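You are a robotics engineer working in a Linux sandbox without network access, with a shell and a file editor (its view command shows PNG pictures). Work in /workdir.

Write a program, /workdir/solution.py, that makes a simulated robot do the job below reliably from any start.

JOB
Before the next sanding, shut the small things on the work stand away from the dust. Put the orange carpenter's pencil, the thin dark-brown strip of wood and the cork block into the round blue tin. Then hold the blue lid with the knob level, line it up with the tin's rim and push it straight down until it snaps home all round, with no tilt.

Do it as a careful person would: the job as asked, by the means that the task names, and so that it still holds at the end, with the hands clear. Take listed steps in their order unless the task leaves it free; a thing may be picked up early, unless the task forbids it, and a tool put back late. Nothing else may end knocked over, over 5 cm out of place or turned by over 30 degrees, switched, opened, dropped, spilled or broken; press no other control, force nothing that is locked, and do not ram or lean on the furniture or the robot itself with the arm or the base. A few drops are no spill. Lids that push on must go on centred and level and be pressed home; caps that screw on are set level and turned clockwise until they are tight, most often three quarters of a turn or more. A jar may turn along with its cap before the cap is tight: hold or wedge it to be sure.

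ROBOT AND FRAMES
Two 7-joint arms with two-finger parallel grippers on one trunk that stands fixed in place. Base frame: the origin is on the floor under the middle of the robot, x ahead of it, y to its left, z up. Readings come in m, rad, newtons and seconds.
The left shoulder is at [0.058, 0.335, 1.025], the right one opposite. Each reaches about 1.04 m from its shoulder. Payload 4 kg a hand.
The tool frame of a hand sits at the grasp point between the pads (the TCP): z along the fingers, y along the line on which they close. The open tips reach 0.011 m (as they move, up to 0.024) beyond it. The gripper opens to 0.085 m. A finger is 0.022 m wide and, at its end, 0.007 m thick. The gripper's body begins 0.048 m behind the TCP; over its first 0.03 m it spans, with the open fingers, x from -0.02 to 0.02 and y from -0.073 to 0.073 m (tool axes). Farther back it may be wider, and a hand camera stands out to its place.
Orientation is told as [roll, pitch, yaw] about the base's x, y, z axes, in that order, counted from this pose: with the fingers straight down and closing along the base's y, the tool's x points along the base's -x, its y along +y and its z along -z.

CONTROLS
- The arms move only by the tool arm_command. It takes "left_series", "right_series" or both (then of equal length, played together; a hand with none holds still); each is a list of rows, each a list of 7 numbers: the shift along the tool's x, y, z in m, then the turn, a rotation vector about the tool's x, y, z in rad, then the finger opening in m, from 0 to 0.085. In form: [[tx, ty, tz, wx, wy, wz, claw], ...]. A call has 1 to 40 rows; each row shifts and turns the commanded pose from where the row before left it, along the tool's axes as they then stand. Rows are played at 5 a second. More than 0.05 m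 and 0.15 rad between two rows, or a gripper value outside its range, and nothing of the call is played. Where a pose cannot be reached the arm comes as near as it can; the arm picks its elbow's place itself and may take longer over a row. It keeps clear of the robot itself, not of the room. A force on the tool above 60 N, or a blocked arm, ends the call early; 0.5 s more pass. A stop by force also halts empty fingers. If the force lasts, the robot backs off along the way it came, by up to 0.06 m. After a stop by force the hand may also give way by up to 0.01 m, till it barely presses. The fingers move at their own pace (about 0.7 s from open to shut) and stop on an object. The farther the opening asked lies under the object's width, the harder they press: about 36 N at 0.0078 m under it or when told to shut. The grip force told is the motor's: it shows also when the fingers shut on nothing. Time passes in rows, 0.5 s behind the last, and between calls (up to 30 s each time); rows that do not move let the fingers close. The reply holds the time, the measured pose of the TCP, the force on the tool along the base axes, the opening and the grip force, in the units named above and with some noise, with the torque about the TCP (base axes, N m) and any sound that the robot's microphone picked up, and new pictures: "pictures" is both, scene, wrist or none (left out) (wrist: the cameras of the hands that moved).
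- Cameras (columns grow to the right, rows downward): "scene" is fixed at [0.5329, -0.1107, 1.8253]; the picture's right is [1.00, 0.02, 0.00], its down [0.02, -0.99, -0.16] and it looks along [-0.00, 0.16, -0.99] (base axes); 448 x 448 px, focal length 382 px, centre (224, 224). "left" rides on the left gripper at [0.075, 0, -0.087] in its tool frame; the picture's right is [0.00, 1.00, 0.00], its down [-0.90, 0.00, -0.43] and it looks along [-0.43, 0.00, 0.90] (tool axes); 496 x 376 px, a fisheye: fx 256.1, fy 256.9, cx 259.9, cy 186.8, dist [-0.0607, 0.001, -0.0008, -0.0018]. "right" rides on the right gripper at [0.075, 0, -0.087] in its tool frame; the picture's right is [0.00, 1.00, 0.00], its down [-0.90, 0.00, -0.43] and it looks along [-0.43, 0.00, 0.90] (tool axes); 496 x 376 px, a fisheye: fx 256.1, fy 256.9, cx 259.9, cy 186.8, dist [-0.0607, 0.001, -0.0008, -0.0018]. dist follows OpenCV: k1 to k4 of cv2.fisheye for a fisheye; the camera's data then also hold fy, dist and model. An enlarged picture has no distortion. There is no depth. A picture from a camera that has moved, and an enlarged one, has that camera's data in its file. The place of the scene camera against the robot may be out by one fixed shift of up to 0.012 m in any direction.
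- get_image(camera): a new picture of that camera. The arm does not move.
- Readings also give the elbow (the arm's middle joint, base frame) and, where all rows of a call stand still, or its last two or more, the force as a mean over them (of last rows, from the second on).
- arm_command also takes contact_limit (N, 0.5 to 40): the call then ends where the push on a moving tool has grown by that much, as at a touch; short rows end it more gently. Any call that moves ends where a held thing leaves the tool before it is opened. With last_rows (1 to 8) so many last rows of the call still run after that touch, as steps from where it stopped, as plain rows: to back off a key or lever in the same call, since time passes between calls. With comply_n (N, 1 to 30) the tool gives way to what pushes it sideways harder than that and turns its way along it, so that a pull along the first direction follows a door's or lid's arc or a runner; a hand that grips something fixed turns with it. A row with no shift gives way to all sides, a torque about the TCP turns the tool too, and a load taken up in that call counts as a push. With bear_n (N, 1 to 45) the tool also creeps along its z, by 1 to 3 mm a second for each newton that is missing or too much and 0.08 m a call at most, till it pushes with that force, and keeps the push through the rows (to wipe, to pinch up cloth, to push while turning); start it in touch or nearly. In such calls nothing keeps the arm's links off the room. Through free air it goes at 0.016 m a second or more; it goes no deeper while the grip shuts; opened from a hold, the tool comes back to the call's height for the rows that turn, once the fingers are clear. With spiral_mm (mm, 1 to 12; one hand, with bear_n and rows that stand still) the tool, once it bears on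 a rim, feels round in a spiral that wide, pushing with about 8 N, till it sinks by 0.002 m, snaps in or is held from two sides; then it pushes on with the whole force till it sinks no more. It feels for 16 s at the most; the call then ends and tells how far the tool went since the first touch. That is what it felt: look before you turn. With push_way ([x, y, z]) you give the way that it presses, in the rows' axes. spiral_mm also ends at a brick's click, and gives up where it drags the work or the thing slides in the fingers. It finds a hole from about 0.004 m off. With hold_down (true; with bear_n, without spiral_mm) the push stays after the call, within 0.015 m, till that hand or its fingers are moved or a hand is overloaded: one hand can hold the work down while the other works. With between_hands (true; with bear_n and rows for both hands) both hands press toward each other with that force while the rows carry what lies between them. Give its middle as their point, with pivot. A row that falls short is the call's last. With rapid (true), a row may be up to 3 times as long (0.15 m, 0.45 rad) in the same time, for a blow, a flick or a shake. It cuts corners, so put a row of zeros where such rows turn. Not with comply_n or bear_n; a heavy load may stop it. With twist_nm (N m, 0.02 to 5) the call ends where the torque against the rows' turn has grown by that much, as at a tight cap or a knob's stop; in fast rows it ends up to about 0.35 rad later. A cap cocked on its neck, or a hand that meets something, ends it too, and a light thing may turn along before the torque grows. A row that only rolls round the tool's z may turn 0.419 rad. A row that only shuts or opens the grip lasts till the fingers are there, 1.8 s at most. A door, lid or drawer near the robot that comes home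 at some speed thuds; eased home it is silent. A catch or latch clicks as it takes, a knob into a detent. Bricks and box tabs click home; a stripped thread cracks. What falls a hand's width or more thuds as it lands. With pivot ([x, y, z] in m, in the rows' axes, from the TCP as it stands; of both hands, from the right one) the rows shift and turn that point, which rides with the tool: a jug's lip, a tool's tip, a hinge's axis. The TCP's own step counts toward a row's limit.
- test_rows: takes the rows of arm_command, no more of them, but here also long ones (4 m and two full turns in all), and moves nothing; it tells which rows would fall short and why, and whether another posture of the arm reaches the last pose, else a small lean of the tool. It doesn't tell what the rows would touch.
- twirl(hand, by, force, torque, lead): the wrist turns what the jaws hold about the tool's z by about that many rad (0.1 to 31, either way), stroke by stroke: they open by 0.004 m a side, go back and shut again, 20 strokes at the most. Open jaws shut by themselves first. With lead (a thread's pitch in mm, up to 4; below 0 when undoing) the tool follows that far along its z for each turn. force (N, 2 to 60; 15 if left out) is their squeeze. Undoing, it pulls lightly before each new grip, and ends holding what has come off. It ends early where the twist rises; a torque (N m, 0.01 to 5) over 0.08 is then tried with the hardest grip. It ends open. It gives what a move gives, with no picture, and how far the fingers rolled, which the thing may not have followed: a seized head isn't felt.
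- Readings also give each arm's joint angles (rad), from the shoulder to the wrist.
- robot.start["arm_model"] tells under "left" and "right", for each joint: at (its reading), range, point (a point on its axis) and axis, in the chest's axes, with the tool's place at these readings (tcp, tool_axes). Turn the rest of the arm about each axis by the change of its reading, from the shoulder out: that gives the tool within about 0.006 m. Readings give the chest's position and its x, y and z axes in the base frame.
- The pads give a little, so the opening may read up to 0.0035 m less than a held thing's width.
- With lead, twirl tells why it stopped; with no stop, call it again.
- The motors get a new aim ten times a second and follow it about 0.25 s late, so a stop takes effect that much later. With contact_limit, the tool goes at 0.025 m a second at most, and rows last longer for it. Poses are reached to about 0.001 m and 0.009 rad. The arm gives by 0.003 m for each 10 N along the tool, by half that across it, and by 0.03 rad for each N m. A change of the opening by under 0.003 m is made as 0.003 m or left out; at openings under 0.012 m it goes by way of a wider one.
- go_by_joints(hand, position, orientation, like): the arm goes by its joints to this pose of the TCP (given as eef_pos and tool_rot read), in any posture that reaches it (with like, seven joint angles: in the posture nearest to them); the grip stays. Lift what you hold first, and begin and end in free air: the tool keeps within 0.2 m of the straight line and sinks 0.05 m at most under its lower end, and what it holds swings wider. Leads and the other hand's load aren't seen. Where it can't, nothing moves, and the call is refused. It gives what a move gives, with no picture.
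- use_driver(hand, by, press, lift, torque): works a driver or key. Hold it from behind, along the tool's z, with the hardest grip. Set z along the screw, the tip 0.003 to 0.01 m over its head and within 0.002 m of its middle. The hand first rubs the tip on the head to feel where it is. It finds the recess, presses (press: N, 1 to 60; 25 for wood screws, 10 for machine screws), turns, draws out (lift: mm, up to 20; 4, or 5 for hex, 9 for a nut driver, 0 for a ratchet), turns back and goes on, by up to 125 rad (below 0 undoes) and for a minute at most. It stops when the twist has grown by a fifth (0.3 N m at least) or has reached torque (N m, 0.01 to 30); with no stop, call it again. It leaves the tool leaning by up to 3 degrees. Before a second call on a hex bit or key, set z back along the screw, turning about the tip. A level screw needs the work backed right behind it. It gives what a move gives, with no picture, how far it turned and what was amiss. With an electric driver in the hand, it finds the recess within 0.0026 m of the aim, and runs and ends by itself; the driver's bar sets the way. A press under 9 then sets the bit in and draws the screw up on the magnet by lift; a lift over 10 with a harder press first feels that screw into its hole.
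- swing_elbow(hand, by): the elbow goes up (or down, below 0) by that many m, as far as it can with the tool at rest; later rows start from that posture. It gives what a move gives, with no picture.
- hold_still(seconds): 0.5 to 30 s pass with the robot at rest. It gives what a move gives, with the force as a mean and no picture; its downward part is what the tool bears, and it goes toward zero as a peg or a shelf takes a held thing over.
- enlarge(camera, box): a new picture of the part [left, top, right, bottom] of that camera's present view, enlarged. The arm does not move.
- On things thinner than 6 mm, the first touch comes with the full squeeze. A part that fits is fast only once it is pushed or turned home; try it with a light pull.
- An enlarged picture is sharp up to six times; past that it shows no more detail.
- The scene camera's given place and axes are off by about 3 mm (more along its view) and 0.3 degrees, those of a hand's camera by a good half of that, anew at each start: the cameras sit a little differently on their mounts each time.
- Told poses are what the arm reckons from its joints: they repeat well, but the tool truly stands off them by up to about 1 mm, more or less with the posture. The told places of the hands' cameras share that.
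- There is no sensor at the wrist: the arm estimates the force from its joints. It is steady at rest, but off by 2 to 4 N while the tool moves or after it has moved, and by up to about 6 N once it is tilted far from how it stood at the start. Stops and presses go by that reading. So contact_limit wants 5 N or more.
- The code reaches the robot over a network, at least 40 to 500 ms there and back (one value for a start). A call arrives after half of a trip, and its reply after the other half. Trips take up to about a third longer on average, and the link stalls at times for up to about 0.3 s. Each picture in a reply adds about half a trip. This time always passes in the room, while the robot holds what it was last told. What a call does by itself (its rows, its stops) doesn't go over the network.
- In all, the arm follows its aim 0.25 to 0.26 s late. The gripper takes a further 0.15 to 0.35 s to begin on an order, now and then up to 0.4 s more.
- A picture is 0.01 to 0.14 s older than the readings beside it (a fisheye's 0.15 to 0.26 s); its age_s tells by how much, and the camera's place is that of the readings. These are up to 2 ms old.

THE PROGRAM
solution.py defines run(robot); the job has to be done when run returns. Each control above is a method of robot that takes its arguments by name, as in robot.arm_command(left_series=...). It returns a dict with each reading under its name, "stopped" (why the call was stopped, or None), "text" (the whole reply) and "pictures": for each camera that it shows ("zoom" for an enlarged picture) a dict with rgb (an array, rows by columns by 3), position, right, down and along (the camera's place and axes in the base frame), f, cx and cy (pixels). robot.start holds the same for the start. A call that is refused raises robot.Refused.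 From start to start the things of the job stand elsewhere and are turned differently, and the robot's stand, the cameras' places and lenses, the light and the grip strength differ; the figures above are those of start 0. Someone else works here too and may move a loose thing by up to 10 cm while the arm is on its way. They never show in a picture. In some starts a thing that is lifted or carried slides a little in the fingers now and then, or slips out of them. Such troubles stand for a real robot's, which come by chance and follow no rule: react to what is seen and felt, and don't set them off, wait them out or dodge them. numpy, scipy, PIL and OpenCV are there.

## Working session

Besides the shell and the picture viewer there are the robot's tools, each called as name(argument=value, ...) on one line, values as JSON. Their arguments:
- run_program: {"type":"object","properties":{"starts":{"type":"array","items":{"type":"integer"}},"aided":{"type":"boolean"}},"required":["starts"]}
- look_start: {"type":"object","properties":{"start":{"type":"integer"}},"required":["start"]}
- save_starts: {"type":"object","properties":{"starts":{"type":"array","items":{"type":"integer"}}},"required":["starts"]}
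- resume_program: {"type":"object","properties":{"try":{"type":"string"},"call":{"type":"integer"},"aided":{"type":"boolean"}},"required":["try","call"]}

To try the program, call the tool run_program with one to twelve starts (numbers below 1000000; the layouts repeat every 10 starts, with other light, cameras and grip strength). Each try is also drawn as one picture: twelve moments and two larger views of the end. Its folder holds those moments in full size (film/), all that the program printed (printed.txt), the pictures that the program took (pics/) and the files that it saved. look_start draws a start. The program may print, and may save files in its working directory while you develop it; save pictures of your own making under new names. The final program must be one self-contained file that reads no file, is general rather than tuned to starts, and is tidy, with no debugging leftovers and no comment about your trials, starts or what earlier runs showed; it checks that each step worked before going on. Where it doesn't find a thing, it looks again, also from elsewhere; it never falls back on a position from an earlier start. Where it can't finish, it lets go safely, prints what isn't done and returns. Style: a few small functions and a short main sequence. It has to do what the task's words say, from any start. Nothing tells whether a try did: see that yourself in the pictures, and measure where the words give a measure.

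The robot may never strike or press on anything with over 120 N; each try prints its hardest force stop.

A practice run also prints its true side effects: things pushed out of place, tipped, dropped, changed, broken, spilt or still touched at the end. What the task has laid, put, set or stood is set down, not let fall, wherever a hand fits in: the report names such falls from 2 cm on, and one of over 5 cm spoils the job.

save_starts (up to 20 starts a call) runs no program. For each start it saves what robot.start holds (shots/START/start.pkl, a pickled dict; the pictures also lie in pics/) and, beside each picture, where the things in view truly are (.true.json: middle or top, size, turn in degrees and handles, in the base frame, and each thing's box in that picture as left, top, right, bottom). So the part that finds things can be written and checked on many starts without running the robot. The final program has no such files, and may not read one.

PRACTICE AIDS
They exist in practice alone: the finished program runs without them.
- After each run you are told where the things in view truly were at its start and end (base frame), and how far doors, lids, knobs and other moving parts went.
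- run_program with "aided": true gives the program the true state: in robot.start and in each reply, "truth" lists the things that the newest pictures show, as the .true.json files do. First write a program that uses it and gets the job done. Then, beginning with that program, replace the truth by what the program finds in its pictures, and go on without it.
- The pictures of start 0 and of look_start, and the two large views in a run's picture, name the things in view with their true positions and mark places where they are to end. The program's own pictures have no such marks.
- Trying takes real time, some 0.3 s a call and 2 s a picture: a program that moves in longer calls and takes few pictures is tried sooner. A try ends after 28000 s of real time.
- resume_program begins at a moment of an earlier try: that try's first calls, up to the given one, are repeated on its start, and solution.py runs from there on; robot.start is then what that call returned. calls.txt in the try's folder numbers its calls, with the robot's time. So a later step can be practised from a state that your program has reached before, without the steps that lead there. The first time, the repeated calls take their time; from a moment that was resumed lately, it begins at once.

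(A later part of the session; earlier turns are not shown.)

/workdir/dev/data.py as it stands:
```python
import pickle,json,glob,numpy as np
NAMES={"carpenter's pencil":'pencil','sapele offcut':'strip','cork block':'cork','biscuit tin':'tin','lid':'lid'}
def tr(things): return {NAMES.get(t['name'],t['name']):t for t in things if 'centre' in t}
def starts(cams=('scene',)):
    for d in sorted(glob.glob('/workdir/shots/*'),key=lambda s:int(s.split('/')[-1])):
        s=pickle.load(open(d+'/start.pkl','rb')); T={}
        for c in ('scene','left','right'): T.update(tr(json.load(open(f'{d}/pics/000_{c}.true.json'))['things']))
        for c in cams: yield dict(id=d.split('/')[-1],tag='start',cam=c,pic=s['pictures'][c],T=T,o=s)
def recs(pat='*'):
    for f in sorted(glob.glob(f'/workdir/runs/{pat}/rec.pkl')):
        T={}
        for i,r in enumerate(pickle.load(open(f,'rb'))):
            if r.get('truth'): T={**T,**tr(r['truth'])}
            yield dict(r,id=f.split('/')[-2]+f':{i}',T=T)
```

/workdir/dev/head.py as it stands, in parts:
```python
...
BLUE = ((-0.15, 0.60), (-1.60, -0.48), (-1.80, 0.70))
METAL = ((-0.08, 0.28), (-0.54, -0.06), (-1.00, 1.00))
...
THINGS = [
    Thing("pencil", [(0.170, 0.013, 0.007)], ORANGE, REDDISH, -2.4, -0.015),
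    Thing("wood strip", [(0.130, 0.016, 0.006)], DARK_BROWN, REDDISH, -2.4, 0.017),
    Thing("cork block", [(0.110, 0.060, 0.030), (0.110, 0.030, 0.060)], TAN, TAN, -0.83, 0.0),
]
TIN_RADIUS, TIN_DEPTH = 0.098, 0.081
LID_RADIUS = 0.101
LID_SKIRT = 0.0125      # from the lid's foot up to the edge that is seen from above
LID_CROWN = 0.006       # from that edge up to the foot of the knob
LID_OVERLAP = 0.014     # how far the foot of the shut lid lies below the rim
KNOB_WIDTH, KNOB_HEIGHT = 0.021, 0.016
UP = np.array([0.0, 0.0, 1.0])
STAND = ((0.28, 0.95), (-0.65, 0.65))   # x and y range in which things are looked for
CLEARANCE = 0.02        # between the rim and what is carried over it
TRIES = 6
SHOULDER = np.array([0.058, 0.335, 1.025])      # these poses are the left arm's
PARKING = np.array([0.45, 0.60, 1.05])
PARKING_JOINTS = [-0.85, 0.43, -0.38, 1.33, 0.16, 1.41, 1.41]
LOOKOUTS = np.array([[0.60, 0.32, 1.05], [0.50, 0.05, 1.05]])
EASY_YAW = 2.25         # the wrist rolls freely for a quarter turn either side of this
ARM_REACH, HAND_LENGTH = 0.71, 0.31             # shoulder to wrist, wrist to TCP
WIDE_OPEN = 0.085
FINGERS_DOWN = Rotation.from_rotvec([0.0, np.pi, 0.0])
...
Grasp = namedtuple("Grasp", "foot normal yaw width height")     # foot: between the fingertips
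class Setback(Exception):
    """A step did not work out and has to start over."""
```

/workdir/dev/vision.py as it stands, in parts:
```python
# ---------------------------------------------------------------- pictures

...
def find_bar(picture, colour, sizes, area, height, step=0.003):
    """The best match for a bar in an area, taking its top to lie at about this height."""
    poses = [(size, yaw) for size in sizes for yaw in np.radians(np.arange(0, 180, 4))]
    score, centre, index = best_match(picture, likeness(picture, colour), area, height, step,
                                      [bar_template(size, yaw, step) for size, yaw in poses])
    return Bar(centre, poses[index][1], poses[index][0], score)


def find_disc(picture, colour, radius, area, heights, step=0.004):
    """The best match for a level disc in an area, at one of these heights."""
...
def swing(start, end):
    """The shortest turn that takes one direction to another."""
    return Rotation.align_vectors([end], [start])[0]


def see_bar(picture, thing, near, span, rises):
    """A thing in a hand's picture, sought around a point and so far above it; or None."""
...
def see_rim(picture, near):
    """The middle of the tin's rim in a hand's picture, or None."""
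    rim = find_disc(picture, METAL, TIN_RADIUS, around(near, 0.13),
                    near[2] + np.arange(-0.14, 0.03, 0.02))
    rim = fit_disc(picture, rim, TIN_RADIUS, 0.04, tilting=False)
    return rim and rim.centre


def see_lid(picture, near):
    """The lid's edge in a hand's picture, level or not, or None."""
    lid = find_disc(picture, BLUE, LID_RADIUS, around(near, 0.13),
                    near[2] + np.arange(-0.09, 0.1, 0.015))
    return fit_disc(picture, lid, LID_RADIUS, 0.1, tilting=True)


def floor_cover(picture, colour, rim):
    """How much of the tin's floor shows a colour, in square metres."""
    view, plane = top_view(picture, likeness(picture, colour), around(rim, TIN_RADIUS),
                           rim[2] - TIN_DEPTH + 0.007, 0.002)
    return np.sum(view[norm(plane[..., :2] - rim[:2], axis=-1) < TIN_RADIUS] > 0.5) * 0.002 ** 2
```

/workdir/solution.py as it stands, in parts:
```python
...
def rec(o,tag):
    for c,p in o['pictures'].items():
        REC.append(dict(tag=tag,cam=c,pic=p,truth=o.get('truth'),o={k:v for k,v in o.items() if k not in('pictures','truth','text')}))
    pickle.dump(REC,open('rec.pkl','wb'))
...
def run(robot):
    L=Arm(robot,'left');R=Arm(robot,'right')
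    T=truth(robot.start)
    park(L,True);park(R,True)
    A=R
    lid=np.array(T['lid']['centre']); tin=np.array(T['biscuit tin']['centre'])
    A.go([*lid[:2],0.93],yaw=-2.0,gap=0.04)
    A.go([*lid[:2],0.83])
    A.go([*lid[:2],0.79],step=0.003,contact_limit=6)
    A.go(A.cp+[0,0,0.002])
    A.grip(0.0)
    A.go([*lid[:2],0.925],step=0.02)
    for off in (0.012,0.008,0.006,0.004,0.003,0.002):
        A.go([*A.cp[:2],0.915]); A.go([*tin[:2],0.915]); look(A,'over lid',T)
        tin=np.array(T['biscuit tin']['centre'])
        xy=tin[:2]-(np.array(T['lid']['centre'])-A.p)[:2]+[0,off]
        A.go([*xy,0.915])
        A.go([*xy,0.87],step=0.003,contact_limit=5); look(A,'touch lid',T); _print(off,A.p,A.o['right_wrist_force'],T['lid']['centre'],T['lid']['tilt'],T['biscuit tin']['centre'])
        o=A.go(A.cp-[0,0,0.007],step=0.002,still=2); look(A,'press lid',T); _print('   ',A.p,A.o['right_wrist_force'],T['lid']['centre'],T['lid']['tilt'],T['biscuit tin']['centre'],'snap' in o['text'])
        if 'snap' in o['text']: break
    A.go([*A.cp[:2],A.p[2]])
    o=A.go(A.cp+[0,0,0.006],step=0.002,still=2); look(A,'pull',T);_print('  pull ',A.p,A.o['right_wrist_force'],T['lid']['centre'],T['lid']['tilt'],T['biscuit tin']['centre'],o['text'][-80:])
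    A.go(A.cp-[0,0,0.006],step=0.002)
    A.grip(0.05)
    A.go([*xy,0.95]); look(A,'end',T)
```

```bash
cd /workdir && cat > dev/robot.py <<'E'
# ---------------------------------------------------------------- the robot

class Hand:
    """One arm with its gripper and camera. Every move is reckoned from the measured pose."""

    def __init__(self, robot, side):
        self.robot, self.side = robot, side
        self.mirror = np.array([1, 1 if side == "left" else -1, 1])
        self.shoulder = SHOULDER * self.mirror
        self.easy_yaw = EASY_YAW * self.mirror[1]
        self.opening = WIDE_OPEN
        self.resting_pose = None        # where what it holds can be put down again
        self.read(robot.start)

    def read(self, reply):
        self.position = np.array(reply[f"{self.side}_eef_pos"])
        self.angles = self.unwound(reply[f"{self.side}_tool_rot"])
        self.gap = reply[f"{self.side}_finger_gap"]
        self.push = reply[f"{self.side}_wrist_force"][2]
        self.stopped, self.text = reply["stopped"], reply["text"]
        return reply

    def unwound(self, angles, period=2 * np.pi):
        """The same roll, pitch and yaw, with the yaw as near to the easy one as it can be."""
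        off = (angles[2] - self.easy_yaw + period / 2) % period - period / 2
        return np.array([angles[0], angles[1], self.easy_yaw + off])

    def angles_for(self, yaw, normal=UP):
        """Fingers that come down against a normal and close across a line of this yaw."""
        return turned(self.unwound([0.0, 0.0, yaw], np.pi), swing(UP, normal))

    def beyond_reach(self, point):
        """By how much the arm is too short to stand upright over a point, as a level vector."""
        outward = (point - self.shoulder) * (1, 1, 0)
        reach = np.sqrt(ARM_REACH ** 2 - (point[2] + HAND_LENGTH - self.shoulder[2]) ** 2)
        return outward * max(0.0, 1.0 - reach / norm(outward))

    def holds(self):
        return self.opening == 0.0 and self.gap > 0.004

    def look(self):
        return self.read(self.robot.get_image(camera=self.side))["pictures"][self.side]

    def play(self, steps, **options):
        rows = np.c_[steps, np.full(len(steps), self.opening)].tolist()
        self.read(self.robot.arm_command(**{f"{self.side}_series": rows}, **options))

    def grip(self, opening):
        self.opening = min(opening, WIDE_OPEN)
        self.play(np.zeros((1, 6)))

    def move(self, position, angles=None, step=0.04, **options):
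        start = np.r_[self.position, self.angles]
        change = np.r_[position, self.angles if angles is None else self.unwound(angles)] - start
        count = min(int(max(norm(change[:3]) / step, np.abs(change[3:]).sum() / 0.13)) + 1, 40)
        poses = np.linspace(start, start + change, count + 1)
        frames = Rotation.from_euler("xyz", poses[:, 3:]) * FINGERS_DOWN
        back = frames[:-1].inv()
        self.play(np.c_[back.apply(np.diff(poses[:, :3], axis=0)), (back * frames[1:]).as_rotvec()],
                  **options)

    def go(self, position, angles=None, wary=False):
        """Move through free air and make sure of arriving; if wary, slowly and by feel."""
        self.move(position, angles, **({"step": 0.01, "contact_limit": 10} if wary else {}))
        if self.stopped or norm(self.position - position) > 0.015:
            raise Setback(f"the {self.side} hand did not get there: {self.stopped or 'too far'}")

    def hover(self, point, height, angles=None):
        """Go to this height over a point, or as near to that as the arm reaches."""
        above = np.r_[point[:2], height]
        self.go(above - self.beyond_reach(above), angles)

    def feel(self, position):
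        """Creep toward a point and stop at the first touch."""
        self.move(position, step=0.003, contact_limit=6)

    def let_go(self):
        self.grip(self.gap + 0.012)

    def rise(self, height):
        """Go up to a height, straight at first, drawing in where the arm is too short."""
        for rise in (0.03, 1.0):
            above = np.r_[self.position[:2], min(self.position[2] + rise, height)]
            if above[2] > self.position[2] + 0.005:
                self.move(above - self.beyond_reach(above) * (rise > 0.03))

    def park(self):
        """Go to the side, out of the fixed camera's way and into a posture that suits the job."""
        if norm(self.position - PARKING * self.mirror) > 0.01:
            self.rise(PARKING[2] - 0.02)
            self.read(self.robot.go_by_joints(
                hand=self.side, position=(PARKING * self.mirror).tolist(),
                orientation=[0.0, 0.0, self.easy_yaw], like=PARKING_JOINTS))


def turned(angles, turn):
    return (turn * Rotation.from_euler("xyz", angles)).as_euler("xyz")


class Stand:
    """The work stand: the hands at it, and where the tin and the lid were last seen."""

    def __init__(self, robot):
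        self.robot = robot
        self.hands = [Hand(robot, "right"), Hand(robot, "left")]
        self.rim = None
        self.lid_place = None

    def hand_for(self, point):
        return min(self.hands, key=lambda hand: norm(point - hand.shoulder))

    def clear(self):
        for hand in self.hands:
            hand.park()

    def views(self):
        """Pictures of the whole stand: the fixed camera's, then the hands' from several places."""
        self.clear()
        yield self.robot.get_image(camera="scene")["pictures"]["scene"]
        for lookout in LOOKOUTS:
            for hand in self.hands:
                hand.go(lookout * hand.mirror)
                picture = hand.look()
                hand.park()
                yield picture

    def search(self, name, find):
        for picture in self.views():
            found = find(picture)
            if found.score > 0.55:
                return found
        raise Setback(f"the {name} is nowhere to be seen")


# ---------------------------------------------------------------- the steps

def look_into_tin(stand, hand=None):
    """Measure the rim from right above it, searching for the tin if need be; gives the picture."""
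    for afresh in (stand.rim is None, True):
        near = stand.rim if not afresh else stand.search("tin", lambda picture: find_disc(
            picture, METAL, TIN_RADIUS, STAND, np.arange(0.65, 1.0, 0.02))).centre
        hand = hand or stand.hand_for(near * (1, 0, 1))
        hand.opening = WIDE_OPEN
        for _ in range(3):
            hand.go(near + 0.06 * UP, hand.angles_for(hand.easy_yaw))
            picture = hand.look()
            rim = see_rim(picture, near)
            if rim is None:
                break
            if norm(rim - near) < 0.015:
                stand.rim = rim
                return picture
            near = rim
    raise Setback("the tin's rim cannot be made out")


def take(stand, hand, name, grasp, see):
    """Come down on a thing, looking again on the way, and shut the fingers on it.

    see(picture, grasp) gives the grasp anew from the hand's picture, or None.
    """
    hand.opening = min(grasp.width + 0.022, WIDE_OPEN)
    hand.hover(grasp.foot, stand.rim[2] + 0.12, hand.angles_for(grasp.yaw))
    grasp = see(hand.look(), grasp)
    if grasp is None:
        raise Setback(f"the {name} is not where it was seen")
    axis = grasp.normal - hand.beyond_reach(grasp.foot + 0.05 * UP) / HAND_LENGTH
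    axis /= norm(axis)
    angles, ready = hand.angles_for(grasp.yaw, axis), (grasp.height + 0.04) * axis
    hand.hover(grasp.foot + ready, stand.rim[2] + 0.10, angles)
    hand.go(grasp.foot + ready, angles, wary=True)

    closer = see(hand.look(), grasp)
    if (closer is None or norm(closer.foot - grasp.foot) > 0.015
            or abs(np.sin(closer.yaw - grasp.yaw)) > 0.15):
        raise Setback(f"the {name} has moved")
    hand.go(closer.foot + ready, angles)
    hand.feel(closer.foot + (fingertips(hand.opening) - 0.006) * axis)
    lift = fingertips(grasp.width) - fingertips(hand.opening) + 0.15 * grasp.height
    hand.move(hand.position + lift * axis)
    hand.grip(0.0)
    if abs(hand.gap - grasp.width) > 0.005:
        hand.let_go()
        raise Setback(f"the fingers did not get hold of the {name}")
    hand.resting_pose = hand.position, hand.angles
    return closer


def fingertips(opening):
    """How far the fingertips reach beyond the TCP."""
    return np.interp(opening, [0.02, 0.04, 0.06, 0.085], [0.0243, 0.0226, 0.019, 0.011])


def put_back(stand, hand):
    """Set down gently whatever a hand still holds."""
    if hand.holds():
        position, angles = hand.resting_pose
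        height = stand.rim[2] + 0.07
        hand.rise(height)
        if hand.holds():
            hand.move(np.r_[position[:2], height], angles)
        if hand.holds():
            hand.feel(position - 0.04 * UP)
        hand.let_go()


def bar_grasp(bar):
    return bar and Grasp(bar.centre - bar.size[2] * UP, UP, bar.yaw, *bar.size[1:])


def lid_grasp(lid, yaw):
    return lid and Grasp(lid.centre + LID_CROWN * lid.normal, lid.normal, yaw,
                         KNOB_WIDTH, KNOB_HEIGHT)


def lies_in_tin(stand, thing, hand=None):
    """Does the tin's floor show this thing as well as those that went in before it?"""
    picture = look_into_tin(stand, hand)
    astride = see_bar(picture, thing, stand.rim, 0.11, [0.01])
    if astride and astride.centre[2] > stand.rim[2]:
        return False
    earlier = [other for other in THINGS[:THINGS.index(thing)]
               if other.close_colour == thing.close_colour]
    least = sum(share * other.sizes[-1][0] * other.sizes[-1][1]
                for share, others in ((1.0, earlier), (0.3, [thing])) for other in others)
    return floor_cover(picture, thing.close_colour, stand.rim) > least


def lay_in_tin(stand, hand, thing, grasp):
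    """Carry the held thing over its place in the tin, lower it till it touches, and let go."""
    hang = fingertips(grasp.width) + 0.15 * grasp.height
    height = stand.rim[2] + CLEARANCE + hang
    along = np.array([np.cos(thing.yaw), np.sin(thing.yaw), 0.0])
    aside = thing.offset * np.cross(UP, along)
    hand.rise(height)
    hand.hover(stand.rim + aside, height, hand.unwound([*hand.angles[:2], thing.yaw], np.pi))
    for _ in range(3):
        picture = hand.look()
        rim = see_rim(picture, stand.rim)
        if rim is None:
            raise Setback("the tin is not where it was seen")
        held = see_bar(picture, thing, hand.position - (hang - grasp.height) * UP, 0.04, [0.0])
        off_centre = along * ((held.centre - hand.position) @ along) if held else 0.0
        settled, stand.rim = norm(rim - stand.rim) < 0.015, rim
        hand.hover(rim + aside - off_centre, height)
        if settled:
            break
    floor = stand.rim[2] - TIN_DEPTH
    hand.feel(np.r_[hand.position[:2], floor + hang - 0.012])
    if not hand.holds() or hand.position[2] - hang > floor + 0.03:
        raise Setback(f"the {thing.name} did not come down to the tin's floor")
    hand.let_go()
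    hand.rise(stand.rim[2] + 0.06)


def put_away(stand, thing, again):
    """Put one thing into the tin. After a setback it may have fallen in already."""
    if (again or stand.rim is None) and lies_in_tin(stand, thing):
        return
    bar = stand.search(thing.name, lambda picture: find_bar(
        picture, thing.colour, thing.sizes, STAND, stand.rim[2] - TIN_DEPTH))
    hand = stand.hand_for(bar.centre)
    grasp = take(stand, hand, thing.name, bar_grasp(bar), lambda picture, near: bar_grasp(see_bar(
        picture, thing, near.foot + near.height * UP, 0.13, [0.0, 0.045, 0.09])))
    lay_in_tin(stand, hand, thing, grasp)
    if not lies_in_tin(stand, thing, hand):
        raise Setback(f"the {thing.name} is not seen in the tin")


def held_lid(hand):
    lid = see_lid(hand.look(), hand.position - 0.03 * UP)
    if lid is None or not hand.holds():
        raise Setback("the lid is not in the fingers")
    return lid


def line_up(stand, hand):
    """Bring the held lid level over the rim; gives how far its foot is above the rim."""
    goal = stand.rim + (LID_SKIRT + 0.008) * UP
    for _ in range(6):
        lid = held_lid(hand)
        if lid.normal is UP and norm((lid.centre - goal)[:2]) < 0.0008:
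            return lid.centre[2] - LID_SKIRT - stand.rim[2]
        turn = swing(lid.normal, UP)
        hand.go(goal + turn.apply(hand.position - lid.centre), turned(hand.angles, turn))
    raise Setback("the lid does not come into line with the rim")


def lower_onto_rim(stand, hand):
    """Lower the lid till it touches, and try again unless its skirt has gone round the rim."""
    for _ in range(3):
        above, start = line_up(stand, hand), hand.position
        hand.feel(start - (above + LID_OVERLAP + 0.01) * UP)
        if hand.holds() and start[2] - hand.position[2] > above + 0.55 * LID_OVERLAP:
            return
        hand.go(start + 0.005 * UP)
    raise Setback("the lid does not go over the rim")


def press_home(hand):
    """Push straight down, harder step by step, till the lid snaps; then ease off and let go."""
    start, rest, depth, snapped = hand.position[2], hand.push, 0.0, "snap" in hand.text
    while depth < 0.045 and hand.push - rest < 48.0 and not hand.stopped_hard():
        hand.move(hand.position - 0.003 * UP)
        depth += 0.003
        if snapped:
            break
        snapped = "snap" in hand.text
    hand.move(hand.position + max(depth - (start - hand.position[2]) - 0.001, 0.0) * UP)
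    hand.let_go()
    return snapped


def sits_home(stand, lid):
    """Does the lid lie level on the tin, with its skirt round the rim?"""
    seat = stand.rim + (LID_SKIRT - LID_OVERLAP) * UP
    return (lid is not None and lid.normal is UP and abs(lid.centre[2] - seat[2]) < 0.005
            and norm((lid.centre - seat)[:2]) < 0.015)


def shut_tin(stand, again):
    """Fetch the lid, line it up and snap it on. One that lies askew on the tin is put off first."""
    lid = stand.search("lid", lambda picture: find_disc(
        picture, BLUE, LID_RADIUS, STAND, stand.rim[2] + np.arange(-0.09, 0.04, 0.02)))
    hand = stand.hand_for(lid.centre * (1, 1, 1) - (0, 0.1, 0))
    on_tin = norm((lid.centre - stand.rim)[:2]) < TIN_RADIUS + LID_RADIUS - 0.03
    if not on_tin:
        look_into_tin(stand, hand)
    grasp = take(stand, hand, "lid", lid_grasp(lid, hand.easy_yaw), lambda picture, near: lid_grasp(
        see_lid(picture, near.foot), hand.easy_yaw))
    if not on_tin:
        stand.lid_place = hand.resting_pose
    if not sits_home(stand, held_lid(hand)):
        hand.resting_pose = stand.lid_place
        if on_tin:
            raise Setback("the lid lies askew on the tin")
        height = stand.rim[2] + CLEARANCE + 0.045
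        hand.rise(height)
        hand.hover(stand.rim, height, turned(hand.angles, swing(grasp.normal, UP)))
        lower_onto_rim(stand, hand)
    snapped = press_home(hand)
    hand.rise(stand.rim[2] + 0.08)
    if not sits_home(stand, see_lid(hand.look(), stand.rim)):
        raise Setback("the lid does not sit home")


def persist(stand, step, *arguments):
    """Try a step till it works; after each setback put down what is held and stand clear."""
    for attempt in range(TRIES):
        try:
            step(stand, *arguments, again=attempt > 0)
            return True
        except (Setback, stand.robot.Refused) as setback:
            print(f"Setback: {setback}")
        for hand in stand.hands:
            put_back(stand, hand)
            hand.park()
    return False


def run(robot):
    stand = Stand(robot)
    left_out = [thing.name for thing in THINGS if not persist(stand, put_away, thing)]
    if left_out:
        print(f"Not done: the {' and the '.join(left_out)} not in the tin, and the lid not on.")
    elif not persist(stand, shut_tin):
        print("Not done: the things are in the tin, but its lid is not snapped on.")
    else:
        print("Done: the things are in the tin and its lid is snapped on.")
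    stand.clear()
E
sed -i 's/ and not hand.stopped_hard()//' dev/robot.py
cat > dev/spy.py <<'E'


# ---- development wrapper: logs every call
import pickle as _pickle, sys as _sys
_print=print
def print(*a):
    _print(*a)
    with open('log.txt','a') as f: _print('##',*a,file=f)
_SHORT={"carpenter's pencil":'pencil','sapele offcut':'strip','cork block':'cork','biscuit tin':'tin','lid':'lid'}
class _Spy:
    def __init__(s,r): s.r=r; s.start=r.start; s.Refused=r.Refused; s.n=0; s.rec=[]; s.T={}; s.note(r.start)
    def log(s,*a):
        with open('log.txt','a') as f: _print(*a,file=f)
    def note(s,o):
        for t in o.get('truth') or []:
            n=_SHORT.get(t['name'])
            if n and 'centre' in t:
                v=(t['centre'],t['yaw'],t['tilt'])
                if s.T.get(n)!=v: s.log('        T',n,*v)
                s.T[n]=v
    def __getattr__(s,name):
        def call(**k):
            s.n+=1
            f=_sys._getframe(1); names=[]
            while f and f.f_code.co_name not in('_run','run','persist'):
                if f.f_code.co_name not in('play','move','<lambda>'): names.append(f.f_code.co_name)
                f=f.f_back
            tag='<'.join(names[:3])
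            try: o=getattr(s.r,name)(**k)
            except s.Refused as e: s.log(s.n,tag,'REFUSED',e); raise
            side=k.get('hand') or k.get('camera') or ('left' if 'left_series' in k else 'right')
            if side=='scene': s.log(s.n,f"{o['clock']:.0f}",tag,'scene')
            else:
                extra=[l[:70] for l in o['text'].split('\n') if not l.startswith(('left','right','chest','clock')) and 'picture' not in l and l.strip()]
                s.log(s.n,f"{o['clock']:.0f}",side[0],tag,o[side+'_eef_pos'],o[side+'_tool_rot'],'F',o[side+'_wrist_force'],'g',o[side+'_finger_gap'],*extra)
            s.note(o)
            for c,p in o.get('pictures',{}).items():
                s.rec.append(dict(n=s.n,tag=tag,cam=c,pic=p,truth=o.get('truth'),o={a:b for a,b in o.items() if a not in('pictures','truth')}))
            s.hook(s,name,k,o,tag)
            return o
        return call
_Spy.hook=staticmethod(lambda *a:None)
def _wrap(name):
    fn=globals()[name]
    def w(*a,**k):
        r=fn(*a,**k)
        with open('log.txt','a') as f, np.printoptions(precision=4,suppress=True):
            _print('        =',name,*([np.round(x,4) for x in r] if isinstance(r,tuple) else [r]),file=f)
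        return r
    globals()[name]=w
for _n in ('see_bar','see_rim','see_lid','floor_cover'): _wrap(_n)
_run=run
def run(robot):
    spy=_Spy(robot)
    try: _run(spy)
    finally: _pickle.dump(spy.rec,open('rec.pkl','wb'))
E
cat > build.sh <<'E'
#!/bin/sh
cd /workdir; cat dev/head.py dev/vision.py dev/robot.py "$@" > solution.py; python3 -c "import solution" && wc -l solution.py
E
chmod +x build.sh; ./build.sh dev/spy.py
```

```text
713 solution.py
```

run_program(starts=[6,8], aided=true)

```text
start 6: the program crashed; ended at 8 s after 3 calls; force stops 0; side effects: none; picture: runs/008_start6/film.png
truly, at the start (base frame, m): carpenter's pencil middle [0.662, -0.12, 0.759], turned -172.0 degrees; biscuit tin top [0.44, 0.1, 0.778], turned 180.0 degrees; sapele offcut middle [0.675, -0.22, 0.759], turned -176.0 degrees; cork block middle [0.706, 0.263, 0.771], turned -89.0 degrees; biscuit tin middle [0.44, 0.1, 0.816], turned 180.0 degrees; orbital sander switch middle [0.481, -0.369, 0.92], turned to 0.1 degrees (shut 0.0, open 50.0); lid middle [0.45, -0.15, 0.791], turned 180.0 degrees; orbital sander middle [0.464, -0.367, 0.841], turned -100.0 degrees; long MDF board middle [0.45, -0.14, 0.765], turned -79.0 degrees; 120 grit sanding disc middle [0.545, 0.325, 0.757], turned -160.0 degrees; worn sanding disc middle [0.68, 0.065, 0.757], turned -130.0 degrees
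truly, at the end (base frame, m): carpenter's pencil middle [0.662, -0.12, 0.759], turned -172.0 degrees; biscuit tin top [0.44, 0.1, 0.778], turned 180.0 degrees; sapele offcut middle [0.675, -0.22, 0.759], turned -176.0 degrees; cork block middle [0.706, 0.263, 0.771], turned -89.0 degrees; biscuit tin middle [0.44, 0.1, 0.816], turned 180.0 degrees; orbital sander switch middle [0.481, -0.369, 0.92], turned to 0.1 degrees (shut 0.0, open 50.0); 120 grit sanding disc middle [0.475, -0.705, 0.757], turned -140.0 degrees; orbital sander middle [0.464, -0.367, 0.841], turned -100.0 degrees; 180 grit sanding disc middle [0.6, -0.71, 0.757], turned -180.0 degrees; cordless work light switch middle [0.796, -0.56, 0.842], turned to -0.0 degrees (shut 0.0, open 50.0); 120 grit sanding disc middle [0.545, 0.325, 0.757], turned -160.0 degrees; cordless work light middle [0.786, -0.499, 0.796], turned -171.0 degrees; work light's battery pack release key middle [0.775, -0.424, 0.802], turned to -0.0 degrees (shut 0.0, open 14.0)
truly, parts that move: orbital sander switch turns from 0 (shut) to 50 (open) degrees: 0.1 at the start, 0.1 to 0.1 on the way, 0.1 at the end; cordless work light switch turns from 0 (shut) to 50 (open) degrees: -0 at the start, -0 to -0 on the way, -0 at the end; work light's battery pack release key turns from 0 (shut) to 14 (open) degrees: -0 at the start, -0 to -0 on the way, -0 at the end
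Traceback (most recent call last):
  File "solution.py", line 712, in run
    try: _run(spy)
         ~~~~^^^^^
  File "solution.py", line 650, in run
    left_out = [thing.name for thing in THINGS if not persist(stand, put_away, thing)]
                                                      ~~~~~~~^^^^^^^^^^^^^^^^^^^^^^^^
  File "solution.py", line 638, in persist
    step(stand, *arguments, again=attempt > 0)
    ~~~~^^^^^^^^^^^^^^^^^^^^^^^^^^^^^^^^^^^^^^
  File "solution.py", line 545, in put_away
    if (again or stand.rim is None) and lies_in_tin(stand, thing):
                                        ~~~~~~~~~~~^^^^^^^^^^^^^^
  File "solution.py", line 505, in lies_in_tin
    picture = look_into_tin(stand, hand)
  File "solution.py", line 427, in look_into_tin
    near = stand.rim if not afresh else stand.search("tin", lambda picture: find_disc(
                                        ~~~~~~~~~~~~^^^^^^^^^^^^^^^^^^^^^^^^^^^^^^^^^^
  File "solution.py", line 415, in search
    for picture in self.views():
                   ~~~~~~~~~~^^
  File "solution.py", line 406, in views
    yield self.robot.get_image(camera="scene")["pictures"]["scene"]
          ~~~~~~~~~~~~~~~~~~~~^^^^^^^^^^^^^^^^
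  File "solution.py", line 689, in call
    if side=='scene': s.log(s.n,f"{o['clock']:.0f}",tag,'scene')
                                   ~^^^^^^^^^
KeyError: 'clock'

start 8: the program crashed; ended at 8 s after 3 calls; force stops 0; side effects: none; picture: runs/008_start8/film.png
truly, at the start (base frame, m): carpenter's pencil middle [0.662, -0.17, 0.759], turned -172.0 degrees; biscuit tin top [0.44, 0.05, 0.778], turned 180.0 degrees; sapele offcut middle [0.684, -0.279, 0.759], turned 101.0 degrees; cork block middle [0.7, 0.25, 0.771], turned 180.0 degrees; biscuit tin middle [0.44, 0.05, 0.816], turned 180.0 degrees; orbital sander switch middle [0.48, -0.42, 0.92], turned to 0.1 degrees (shut 0.0, open 50.0); lid middle [0.45, -0.2, 0.791], turned 180.0 degrees; long MDF board middle [0.45, -0.19, 0.765], turned -79.0 degrees; orbital sander middle [0.464, -0.417, 0.841], turned -100.0 degrees
truly, at the end (base frame, m): carpenter's pencil middle [0.662, -0.17, 0.759], turned -172.0 degrees; biscuit tin top [0.44, 0.05, 0.778], turned 180.0 degrees; sapele offcut middle [0.684, -0.279, 0.759], turned 101.0 degrees; cork block middle [0.7, 0.25, 0.771], turned 180.0 degrees; biscuit tin middle [0.44, 0.05, 0.816], turned 180.0 degrees; orbital sander switch middle [0.48, -0.42, 0.92], turned to 0.1 degrees (shut 0.0, open 50.0); orbital sander middle [0.464, -0.417, 0.841], turned -100.0 degrees; 120 grit sanding disc middle [0.475, -0.755, 0.757], turned -140.0 degrees; 180 grit sanding disc middle [0.6, -0.76, 0.757], turned 180.0 degrees; cordless work light switch middle [0.796, -0.61, 0.842], turned to -0.0 degrees (shut 0.0, open 50.0); work light's battery pack release key middle [0.774, -0.475, 0.802], turned to -0.0 degrees (shut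 0.0, open 14.0); cordless work light middle [0.786, -0.549, 0.796], turned -171.0 degrees; work light's battery pack middle [0.765, -0.417, 0.799], turned -171.0 degrees; 120 grit sanding disc middle [0.545, 0.275, 0.757], turned -160.0 degrees
truly, parts that move: orbital sander switch turns from 0 (shut) to 50 (open) degrees: 0.1 at the start, 0.1 to 0.1 on the way, 0.1 at the end; cordless work light switch turns from 0 (shut) to 50 (open) degrees: -0 at the start, -0 to -0 on the way, -0 at the end; work light's battery pack release key turns from 0 (shut) to 14 (open) degrees: -0 at the start, -0 to -0 on the way, -0 at the end
Traceback (most recent call last):
  File "solution.py", line 712, in run
    try: _run(spy)
         ~~~~^^^^^
  File "solution.py", line 650, in run
    left_out = [thing.name for thing in THINGS if not persist(stand, put_away, thing)]
                                                      ~~~~~~~^^^^^^^^^^^^^^^^^^^^^^^^
  File "solution.py", line 638, in persist
    step(stand, *arguments, again=attempt > 0)
    ~~~~^^^^^^^^^^^^^^^^^^^^^^^^^^^^^^^^^^^^^^
  File "solution.py", line 545, in put_away
    if (again or stand.rim is None) and lies_in_tin(stand, thing):
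                                        ~~~~~~~~~~~^^^^^^^^^^^^^^
  File "solution.py", line 505, in lies_in_tin
    picture = look_into_tin(stand, hand)
  File "solution.py", line 427, in look_into_tin
    near = stand.rim if not afresh else stand.search("tin", lambda picture: find_disc(
                                        ~~~~~~~~~~~~^^^^^^^^^^^^^^^^^^^^^^^^^^^^^^^^^^
  File "solution.py", line 415, in search
    for picture in self.views():
                   ~~~~~~~~~~^^
  File "solution.py", line 406, in views
    yield self.robot.get_image(camera="scene")["pictures"]["scene"]
          ~~~~~~~~~~~~~~~~~~~~^^^^^^^^^^^^^^^^
  File "solution.py", line 689, in call
    if side=='scene': s.log(s.n,f"{o['clock']:.0f}",tag,'scene')
                                   ~^^^^^^^^^
KeyError: 'clock'
```

```bash
cd /workdir && python3 - <<'E'
import sys; sys.path.insert(0,'dev')
from data import *
for r in list(recs('006_start3'))[:3]: print(r['cam'],r['tag'],list(r['o'].keys()),[k for k in r['pic']])
E
ls dev; cat runs/008_start6/log.txt | cut -c1-200
```

```text
scene scene ['stopped', 'taken'] ['position', 'right', 'down', 'along', 'f', 'cx', 'cy', 'age_s', 'rgb']
right hover carpenter's pencil ['stopped', 'taken'] ['position', 'right', 'down', 'along', 'f', 'cx', 'cy', 'fy', 'dist', 'model', 'age_s', 'rgb']
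right low carpenter's pencil ['stopped', 'taken'] ['position', 'right', 'down', 'along', 'f', 'cx', 'cy', 'fy', 'dist', 'model', 'age_s', 'rgb']
cstat.py
data.py
e1.py
e2.py
e3.py
e4.py
head.py
head_old.py
kin.py
lib0.py
robot.py
spy.py
t1.py
t2.py
t3.py
t4.py
t5.py
t6.py
v1.py
v2.py
v3.py
v4.py
vision.py
vision_old.py
        T pencil [0.662, -0.12, 0.759] -172.0 0
        T strip [0.675, -0.22, 0.759] -176.0 0
        T cork [0.706, 0.263, 0.771] -89.0 0
        T tin [0.44, 0.1, 0.816] 180.0 0
        T lid [0.45, -0.15, 0.791] 180.0 0
1 4 r park<clear<views [0.4498, -0.6001, 1.0503] [0.002, 0.003, -2.248] F [0.6, 0.3, 1.2] g 0.0851
2 8 l park<clear<views [0.4497, 0.6004, 1.0502] [0.0, 0.002, 2.254] F [0.6, 0.4, -0.6] g 0.0851
```

```bash
cd /workdir && python3 - <<'E'
s=open('dev/robot.py').read()
s=s.replace('''return self.read(self.robot.get_image(camera=self.side))["pictures"][self.side]''','''return self.robot.get_image(camera=self.side)["pictures"][self.side]''')
s=s.replace('''reply["stopped"], reply["text"]
        return reply
''','''reply["stopped"], reply["text"]
''')
open('dev/robot.py','w').write(s)
s=open('dev/spy.py').read()
s=s.replace('''if side=='scene': s.log(s.n,f"{o['clock']:.0f}",tag,'scene')''','''if name=='get_image': s.log(s.n,tag,'picture',side)''')
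open('dev/spy.py','w').write(s)
E
./build.sh dev/spy.py
```

```text
712 solution.py
```

run_program(starts=[6], aided=true)

```text
start 6: the program ran to its end; ended at 210 s after 109 calls; force stops 0; side effects: none; picture: runs/009_start6/film.png
truly, at the start (base frame, m): carpenter's pencil middle [0.662, -0.12, 0.759], turned -172.0 degrees; biscuit tin top [0.44, 0.1, 0.778], turned 180.0 degrees; sapele offcut middle [0.675, -0.22, 0.759], turned -176.0 degrees; cork block middle [0.706, 0.263, 0.771], turned -89.0 degrees; biscuit tin middle [0.44, 0.1, 0.816], turned 180.0 degrees; orbital sander switch middle [0.481, -0.369, 0.92], turned to 0.1 degrees (shut 0.0, open 50.0); lid middle [0.45, -0.15, 0.791], turned 180.0 degrees; orbital sander middle [0.464, -0.367, 0.841], turned -100.0 degrees; long MDF board middle [0.45, -0.14, 0.765], turned -79.0 degrees; 120 grit sanding disc middle [0.545, 0.325, 0.757], turned -160.0 degrees; worn sanding disc middle [0.68, 0.065, 0.757], turned -130.0 degrees
truly, at the end (base frame, m): carpenter's pencil middle [0.429, 0.112, 0.781], turned -138.0 degrees; biscuit tin top [0.44, 0.1, 0.778], turned -180.0 degrees; sapele offcut middle [0.451, 0.088, 0.781], turned -137.0 degrees; cork block middle [0.436, 0.103, 0.8], turned -48.0 degrees; biscuit tin middle [0.44, 0.1, 0.816], turned -180.0 degrees; orbital sander switch middle [0.48, -0.37, 0.92], turned to -0.0 degrees (shut 0.0, open 50.0); 120 grit sanding disc middle [0.475, -0.705, 0.757], turned -140.0 degrees; orbital sander middle [0.464, -0.367, 0.841], turned -100.0 degrees; 180 grit sanding disc middle [0.6, -0.71, 0.757], turned -180.0 degrees; cordless work light switch middle [0.796, -0.56, 0.842], turned to -0.0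 degrees (shut 0.0, open 50.0); 120 grit sanding disc middle [0.545, 0.325, 0.757], turned -160.0 degrees; cordless work light middle [0.786, -0.499, 0.796], turned -171.0 degrees; work light's battery pack release key middle [0.775, -0.424, 0.802], turned to -0.0 degrees (shut 0.0, open 14.0)
truly, parts that move: orbital sander switch turns from 0 (shut) to 50 (open) degrees: 0.1 at the start, 0 to 0.1 on the way, -0 at the end; cordless work light switch turns from 0 (shut) to 50 (open) degrees: -0 at the start, -0 to -0 on the way, -0 at the end; work light's battery pack release key turns from 0 (shut) to 14 (open) degrees: -0 at the start, -0 to -0 on the way, -0 at the end
Done: the things are in the tin and its lid is snapped on.
```

```bash
cd /workdir && cut -c1-175 runs/009_start6/log.txt | grep -v '^        T' | sed -n '1,40p;85,140p'; grep 'T lid' runs/009_start6/log.txt | tail -4
```

```text
1 4 r park<clear<views [0.4496, -0.6001, 1.0504] [0.004, 0.0, -2.253] F [0.8, 0.5, 1.5] g 0.0851
2 8 l park<clear<views [0.4504, 0.6004, 1.0496] [0.004, -0.002, 2.25] F [1.2, 0.0, 0.0] g 0.0851
3 views<search<look_into_tin picture scene
4 13 r go<look_into_tin<lies_in_tin [0.4502, 0.1016, 0.9514] [-0.002, 0.002, -2.252] F [-0.2, -0.3, 2.2] g 0.0851
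5 look<look_into_tin<lies_in_tin picture right
        = see_rim [0.4398 0.1002 0.8597]
6 15 r go<look_into_tin<lies_in_tin [0.4395, 0.101, 0.9196] [-0.002, 0.002, -2.243] F [-1.5, 0.8, 1.2] g 0.0851
7 look<look_into_tin<lies_in_tin picture right
        = see_rim [0.44   0.1003 0.8596]
        = see_bar None
        = floor_cover 0.0
8 18 r rise<park<clear [0.4398, 0.1012, 0.9487] [-0.002, 0.002, -2.243] F [-2.0, -0.2, 0.9] g 0.0851
9 19 r rise<park<clear [0.4393, 0.1015, 1.0307] [-0.002, 0.002, -2.243] F [0.3, -0.2, 0.3] g 0.0851
10 24 r park<clear<views [0.4501, -0.5997, 1.0501] [-0.002, 0.0, -2.253] F [0.2, -0.3, 1.7] g 0.0851
11 views<search<put_away picture scene
12 29 r go<hover<take [0.6658, -0.1173, 0.979] [0.005, 0.004, -3.002] F [-0.7, 0.1, 1.8] g 0.0347
13 look<take<put_away picture right
        = see_bar [ 0.6636 -0.1199  0.7615] 0.1417 [0.17  0.013 0.007] 0.9625
14 31 r go<hover<take [0.664, -0.1186, 0.96] [-0.003, 0.002, -3.002] F [0.9, 0.2, 1.8] g 0.0347
15 38 r go<take<put_away [0.6626, -0.1199, 0.8002] [-0.002, -0.007, -2.993] F [-0.8, 0.1, 1.9] g 0.0347
16 look<take<put_away picture right
        = see_bar [ 0.6629 -0.12    0.7623] 0.1406 [0.17  0.013 0.007] 0.9875
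17 39 r go<take<put_away [0.6626, -0.1197, 0.8035] [-0.003, 0.003, -3.002] F [-0.5, 0.9, 2.1] g 0.0347
18 42 r feel<take<put_away [0.6628, -0.1202, 0.7787] [-0.001, 0.0, -3.002] F [-0.5, -0.2, 3.3] g 0.0347 stopped in row 11 (right hand): the force on the tool changed by as mu
19 43 r take<put_away [0.6628, -0.1204, 0.781] [-0.003, 0.002, -3.002] F [-0.8, 0.2, 1.8] g 0.0347
20 44 r grip<take<put_away [0.6627, -0.1201, 0.7807] [0.002, 0.004, -3.002] F [0.3, -0.1, 1.1] g 0.0129
21 45 r rise<lay_in_tin<put_away [0.6623, -0.12, 0.8108] [0.002, 0.004, -3.002] F [0.1, -1.5, 2.0] g 0.0129
22 46 r rise<lay_in_tin<put_away [0.6627, -0.1202, 0.9048] [0.002, 0.002, -3.002] F [0.9, -0.6, 2.1] g 0.0129
23 49 r go<hover<lay_in_tin [0.4304, 0.1117, 0.9055] [0.002, 0.007, -2.403] F [0.2, -0.5, 0.4] g 0.0129
24 look<lay_in_tin<put_away picture right
        = see_rim [0.4393 0.1009 0.8594]
        = see_bar [0.429  0.1125 0.8862] 0.7257 [0.17  0.013 0.007] 0.6875
25 50 r go<hover<lay_in_tin [0.4304, 0.1119, 0.9047] [-0.002, 0.007, -2.403] F [-0.5, 1.1, 1.7] g 0.0129
26 58 r feel<lay_in_tin<put_away [0.4299, 0.1123, 0.8026] [-0.002, 0.007, -2.403] F [0.6, 0.1, 2.3] g 0.0129 stopped in row 37 (right hand): the force on the tool changed by a
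27 59 r grip<let_go<lay_in_tin [0.4299, 0.1124, 0.8026] [-0.002, 0.007, -2.403] F [0.5, 0.1, 2.3] g 0.0252
28 60 r rise<lay_in_tin<put_away [0.4306, 0.113, 0.8331] [0.002, 0.003, -2.402] F [0.3, 0.1, 1.5] g 0.0252
29 62 r rise<lay_in_tin<put_away [0.43, 0.1118, 0.9191] [0.002, 0.002, -2.402] F [0.3, -0.6, 1.0] g 0.0252
30 63 r go<look_into_tin<lies_in_tin [0.4389, 0.1019, 0.9193] [0.003, 0.001, -2.248] F [-0.5, 0.9, 0.3] g 0.0851
31 look<look_into_tin<lies_in_tin picture right
        = see_rim [0.4399 0.1003 0.86  ]
65 131 l go<take<put_away [0.7053, 0.2575, 0.8258] [0.0, 0.002, 1.588] F [0.7, 0.3, -1.0] g 0.0823
66 136 l feel<take<put_away [0.7064, 0.2579, 0.7679] [0.0, 0.002, 1.588] F [0.8, 1.0, -0.5] g 0.0823 stopped in row 22 (left hand): the force on the tool changed by as muc
67 137 l take<put_away [0.7051, 0.258, 0.7784] [0.0, 0.004, 1.588] F [0.5, 0.1, -0.8] g 0.0823
68 139 l grip<take<put_away [0.7053, 0.2576, 0.7788] [0.0, 0.002, 1.588] F [0.3, -0.1, -0.3] g 0.0599
69 140 l rise<lay_in_tin<put_away [0.7053, 0.2577, 0.8085] [0.002, 0.004, 1.588] F [0.8, 0.7, -1.6] g 0.0599
70 141 l rise<lay_in_tin<put_away [0.7052, 0.2571, 0.9045] [0.0, 0.004, 1.588] F [1.0, -0.1, -1.1] g 0.0599
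71 144 l go<hover<lay_in_tin [0.4392, 0.1012, 0.902] [-0.004, 0.005, 2.306] F [1.3, 0.4, -2.5] g 0.0599
72 look<lay_in_tin<put_away picture left
        = see_rim [0.4405 0.098  0.8596]
        = see_bar [0.4389 0.0992 0.9105] 2.3039 [0.11 0.06 0.03] 0.8125
73 145 l go<hover<lay_in_tin [0.4397, 0.0988, 0.9028] [0.0, 0.003, 2.313] F [0.6, 0.8, -2.6] g 0.0599
74 152 l feel<lay_in_tin<put_away [0.44, 0.0989, 0.8079] [0.0, 0.003, 2.313] F [0.2, -1.1, 0.6] g 0.0599 stopped in row 34 (left hand): the force on the tool changed by as muc
75 154 l grip<let_go<lay_in_tin [0.44, 0.0989, 0.8079] [0.0, 0.003, 2.313] F [0.2, -0.9, -0.1] g 0.072
76 155 l rise<lay_in_tin<put_away [0.4402, 0.0982, 0.8378] [-0.007, 0.002, 2.311] F [0.5, 0.6, -1.6] g 0.072
77 156 l rise<lay_in_tin<put_away [0.4403, 0.0984, 0.92] [-0.005, 0.002, 2.311] F [-0.2, 0.1, -1.4] g 0.072
78 157 l go<look_into_tin<lies_in_tin [0.4403, 0.0981, 0.919] [0.002, -0.002, 2.253] F [1.9, 0.5, -1.1] g 0.0851
79 look<look_into_tin<lies_in_tin picture left
        = see_rim [0.4403 0.0983 0.8601]
        = see_bar None
        = floor_cover 0.008095999999999999
80 159 l rise<park<clear [0.4404, 0.098, 0.9495] [0.002, -0.002, 2.253] F [1.3, -0.1, -0.7] g 0.0851
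81 160 l rise<park<clear [0.44, 0.0983, 1.0299] [0.002, -0.002, 2.253] F [0.3, 0.7, -2.3] g 0.0851
82 164 l park<clear<views [0.4505, 0.6003, 1.0504] [0.002, 0.0, 2.251] F [0.3, -0.4, -1.8] g 0.0851
83 views<search<shut_tin picture scene
84 170 r go<look_into_tin<shut_tin [0.4399, 0.0972, 0.9197] [-0.002, -0.001, -2.251] F [-1.0, 0.8, 2.3] g 0.0851
85 look<look_into_tin<shut_tin picture right
        = see_rim [0.4399 0.1004 0.8598]
86 173 r go<hover<take [0.4565, -0.1488, 0.9806] [0.004, 0.002, -2.25] F [1.5, -0.4, 0.5] g 0.0431
87 look<take<shut_tin picture right
        = see_lid [ 0.4493 -0.1498  0.784 ] [0. 0. 1.] 1.0
88 174 r go<hover<take [0.4489, -0.1499, 0.9603] [0.0, -0.005, -2.25] F [0.3, 0.5, 1.4] g 0.0431
89 179 r go<take<shut_tin [0.4494, -0.1493, 0.8458] [0.001, 0.002, -2.249] F [-0.6, 0.2, 2.4] g 0.0431
90 look<take<shut_tin picture right
        = see_lid [ 0.4494 -0.1505  0.7864] [0. 0. 1.] 0.8667
91 181 r go<take<shut_tin [0.4497, -0.1505, 0.8485] [0.001, 0.002, -2.249] F [0.1, 1.0, 2.1] g 0.0431
92 184 r feel<take<shut_tin [0.4487, -0.15, 0.8141] [0.001, 0.0, -2.249] F [-1.0, -0.2, 3.0] g 0.0431 stopped in row 14 (right hand): the force on the tool changed by as mu
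93 185 r take<shut_tin [0.4491, -0.1508, 0.8183] [0.001, 0.002, -2.249] F [0.3, -0.4, -0.3] g 0.0431
94 186 r grip<take<shut_tin [0.449, -0.1507, 0.8181] [0.001, 0.002, -2.249] F [0.8, -0.4, -0.5] g 0.0213
95 look<held_lid<shut_tin picture right
        = see_lid [ 0.449  -0.1502  0.787 ] [0. 0. 1.] 0.75
96 188 r rise<shut_tin [0.4487, -0.1515, 0.8486] [0.001, 0.002, -2.249] F [1.6, -0.9, -0.7] g 0.0213
97 190 r rise<shut_tin [0.4492, -0.1506, 0.9254] [0.001, 0.002, -2.251] F [0.6, -0.4, -0.3] g 0.0213
98 192 r go<hover<shut_tin [0.4398, 0.0991, 0.9244] [0.001, 0.002, -2.249] F [-0.8, 0.7, 0.9] g 0.0213
99 look<held_lid<line_up picture right
        = see_lid [0.4396 0.0997 0.8935] [0. 0. 1.] 0.75
100 196 r feel<lower_onto_rim<shut_tin [0.4395, 0.0992, 0.8889] [0.003, 0.0, -2.249] F [-2.1, -0.1, 1.0] g 0.0213 heard: snap stopped in row 15 (right hand): the force on the 
101 197 r press_home<shut_tin [0.4395, 0.0992, 0.8889] [0.003, 0.002, -2.249] F [-2.5, -1.1, 5.5] g 0.0213
102 199 r press_home<shut_tin [0.4395, 0.0993, 0.8889] [0.003, 0.002, -2.249] F [-1.3, -1.8, 2.7] g 0.0213
103 200 r grip<let_go<press_home [0.4395, 0.1003, 0.8878] [0.003, 0.002, -2.249] F [-0.2, -0.3, 1.6] g 0.0328
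104 201 r rise<shut_tin [0.4392, 0.0998, 0.9188] [0.0, 0.002, -2.248] F [-0.7, 0.1, 1.5] g 0.0328
105 202 r rise<shut_tin [0.4393, 0.0998, 0.9394] [-0.002, 0.002, -2.25] F [-0.5, -0.3, 2.7] g 0.0328
106 look<shut_tin picture right
        = see_lid [0.4401 0.099  0.857 ] [0. 0. 1.] 0.8833
## Done: the things are in the tin and its lid is snapped on.
107 203 r rise<park<clear [0.4397, 0.1003, 0.9691] [-0.002, 0.002, -2.25] F [-1.0, -0.7, 1.7] g 0.0328
108 204 r rise<park<clear [0.4398, 0.1007, 1.0309] [-0.002, 0.002, -2.25] F [-0.1, 0.2, 2.1] g 0.0328
        T lid [0.449, -0.15, 0.821] -180.0 0
        T lid [0.45, -0.15, 0.898] -180.0 0
        T lid [0.44, 0.1, 0.898] -180.0 0
        T lid [0.44, 0.1, 0.862] -180.0 0
```

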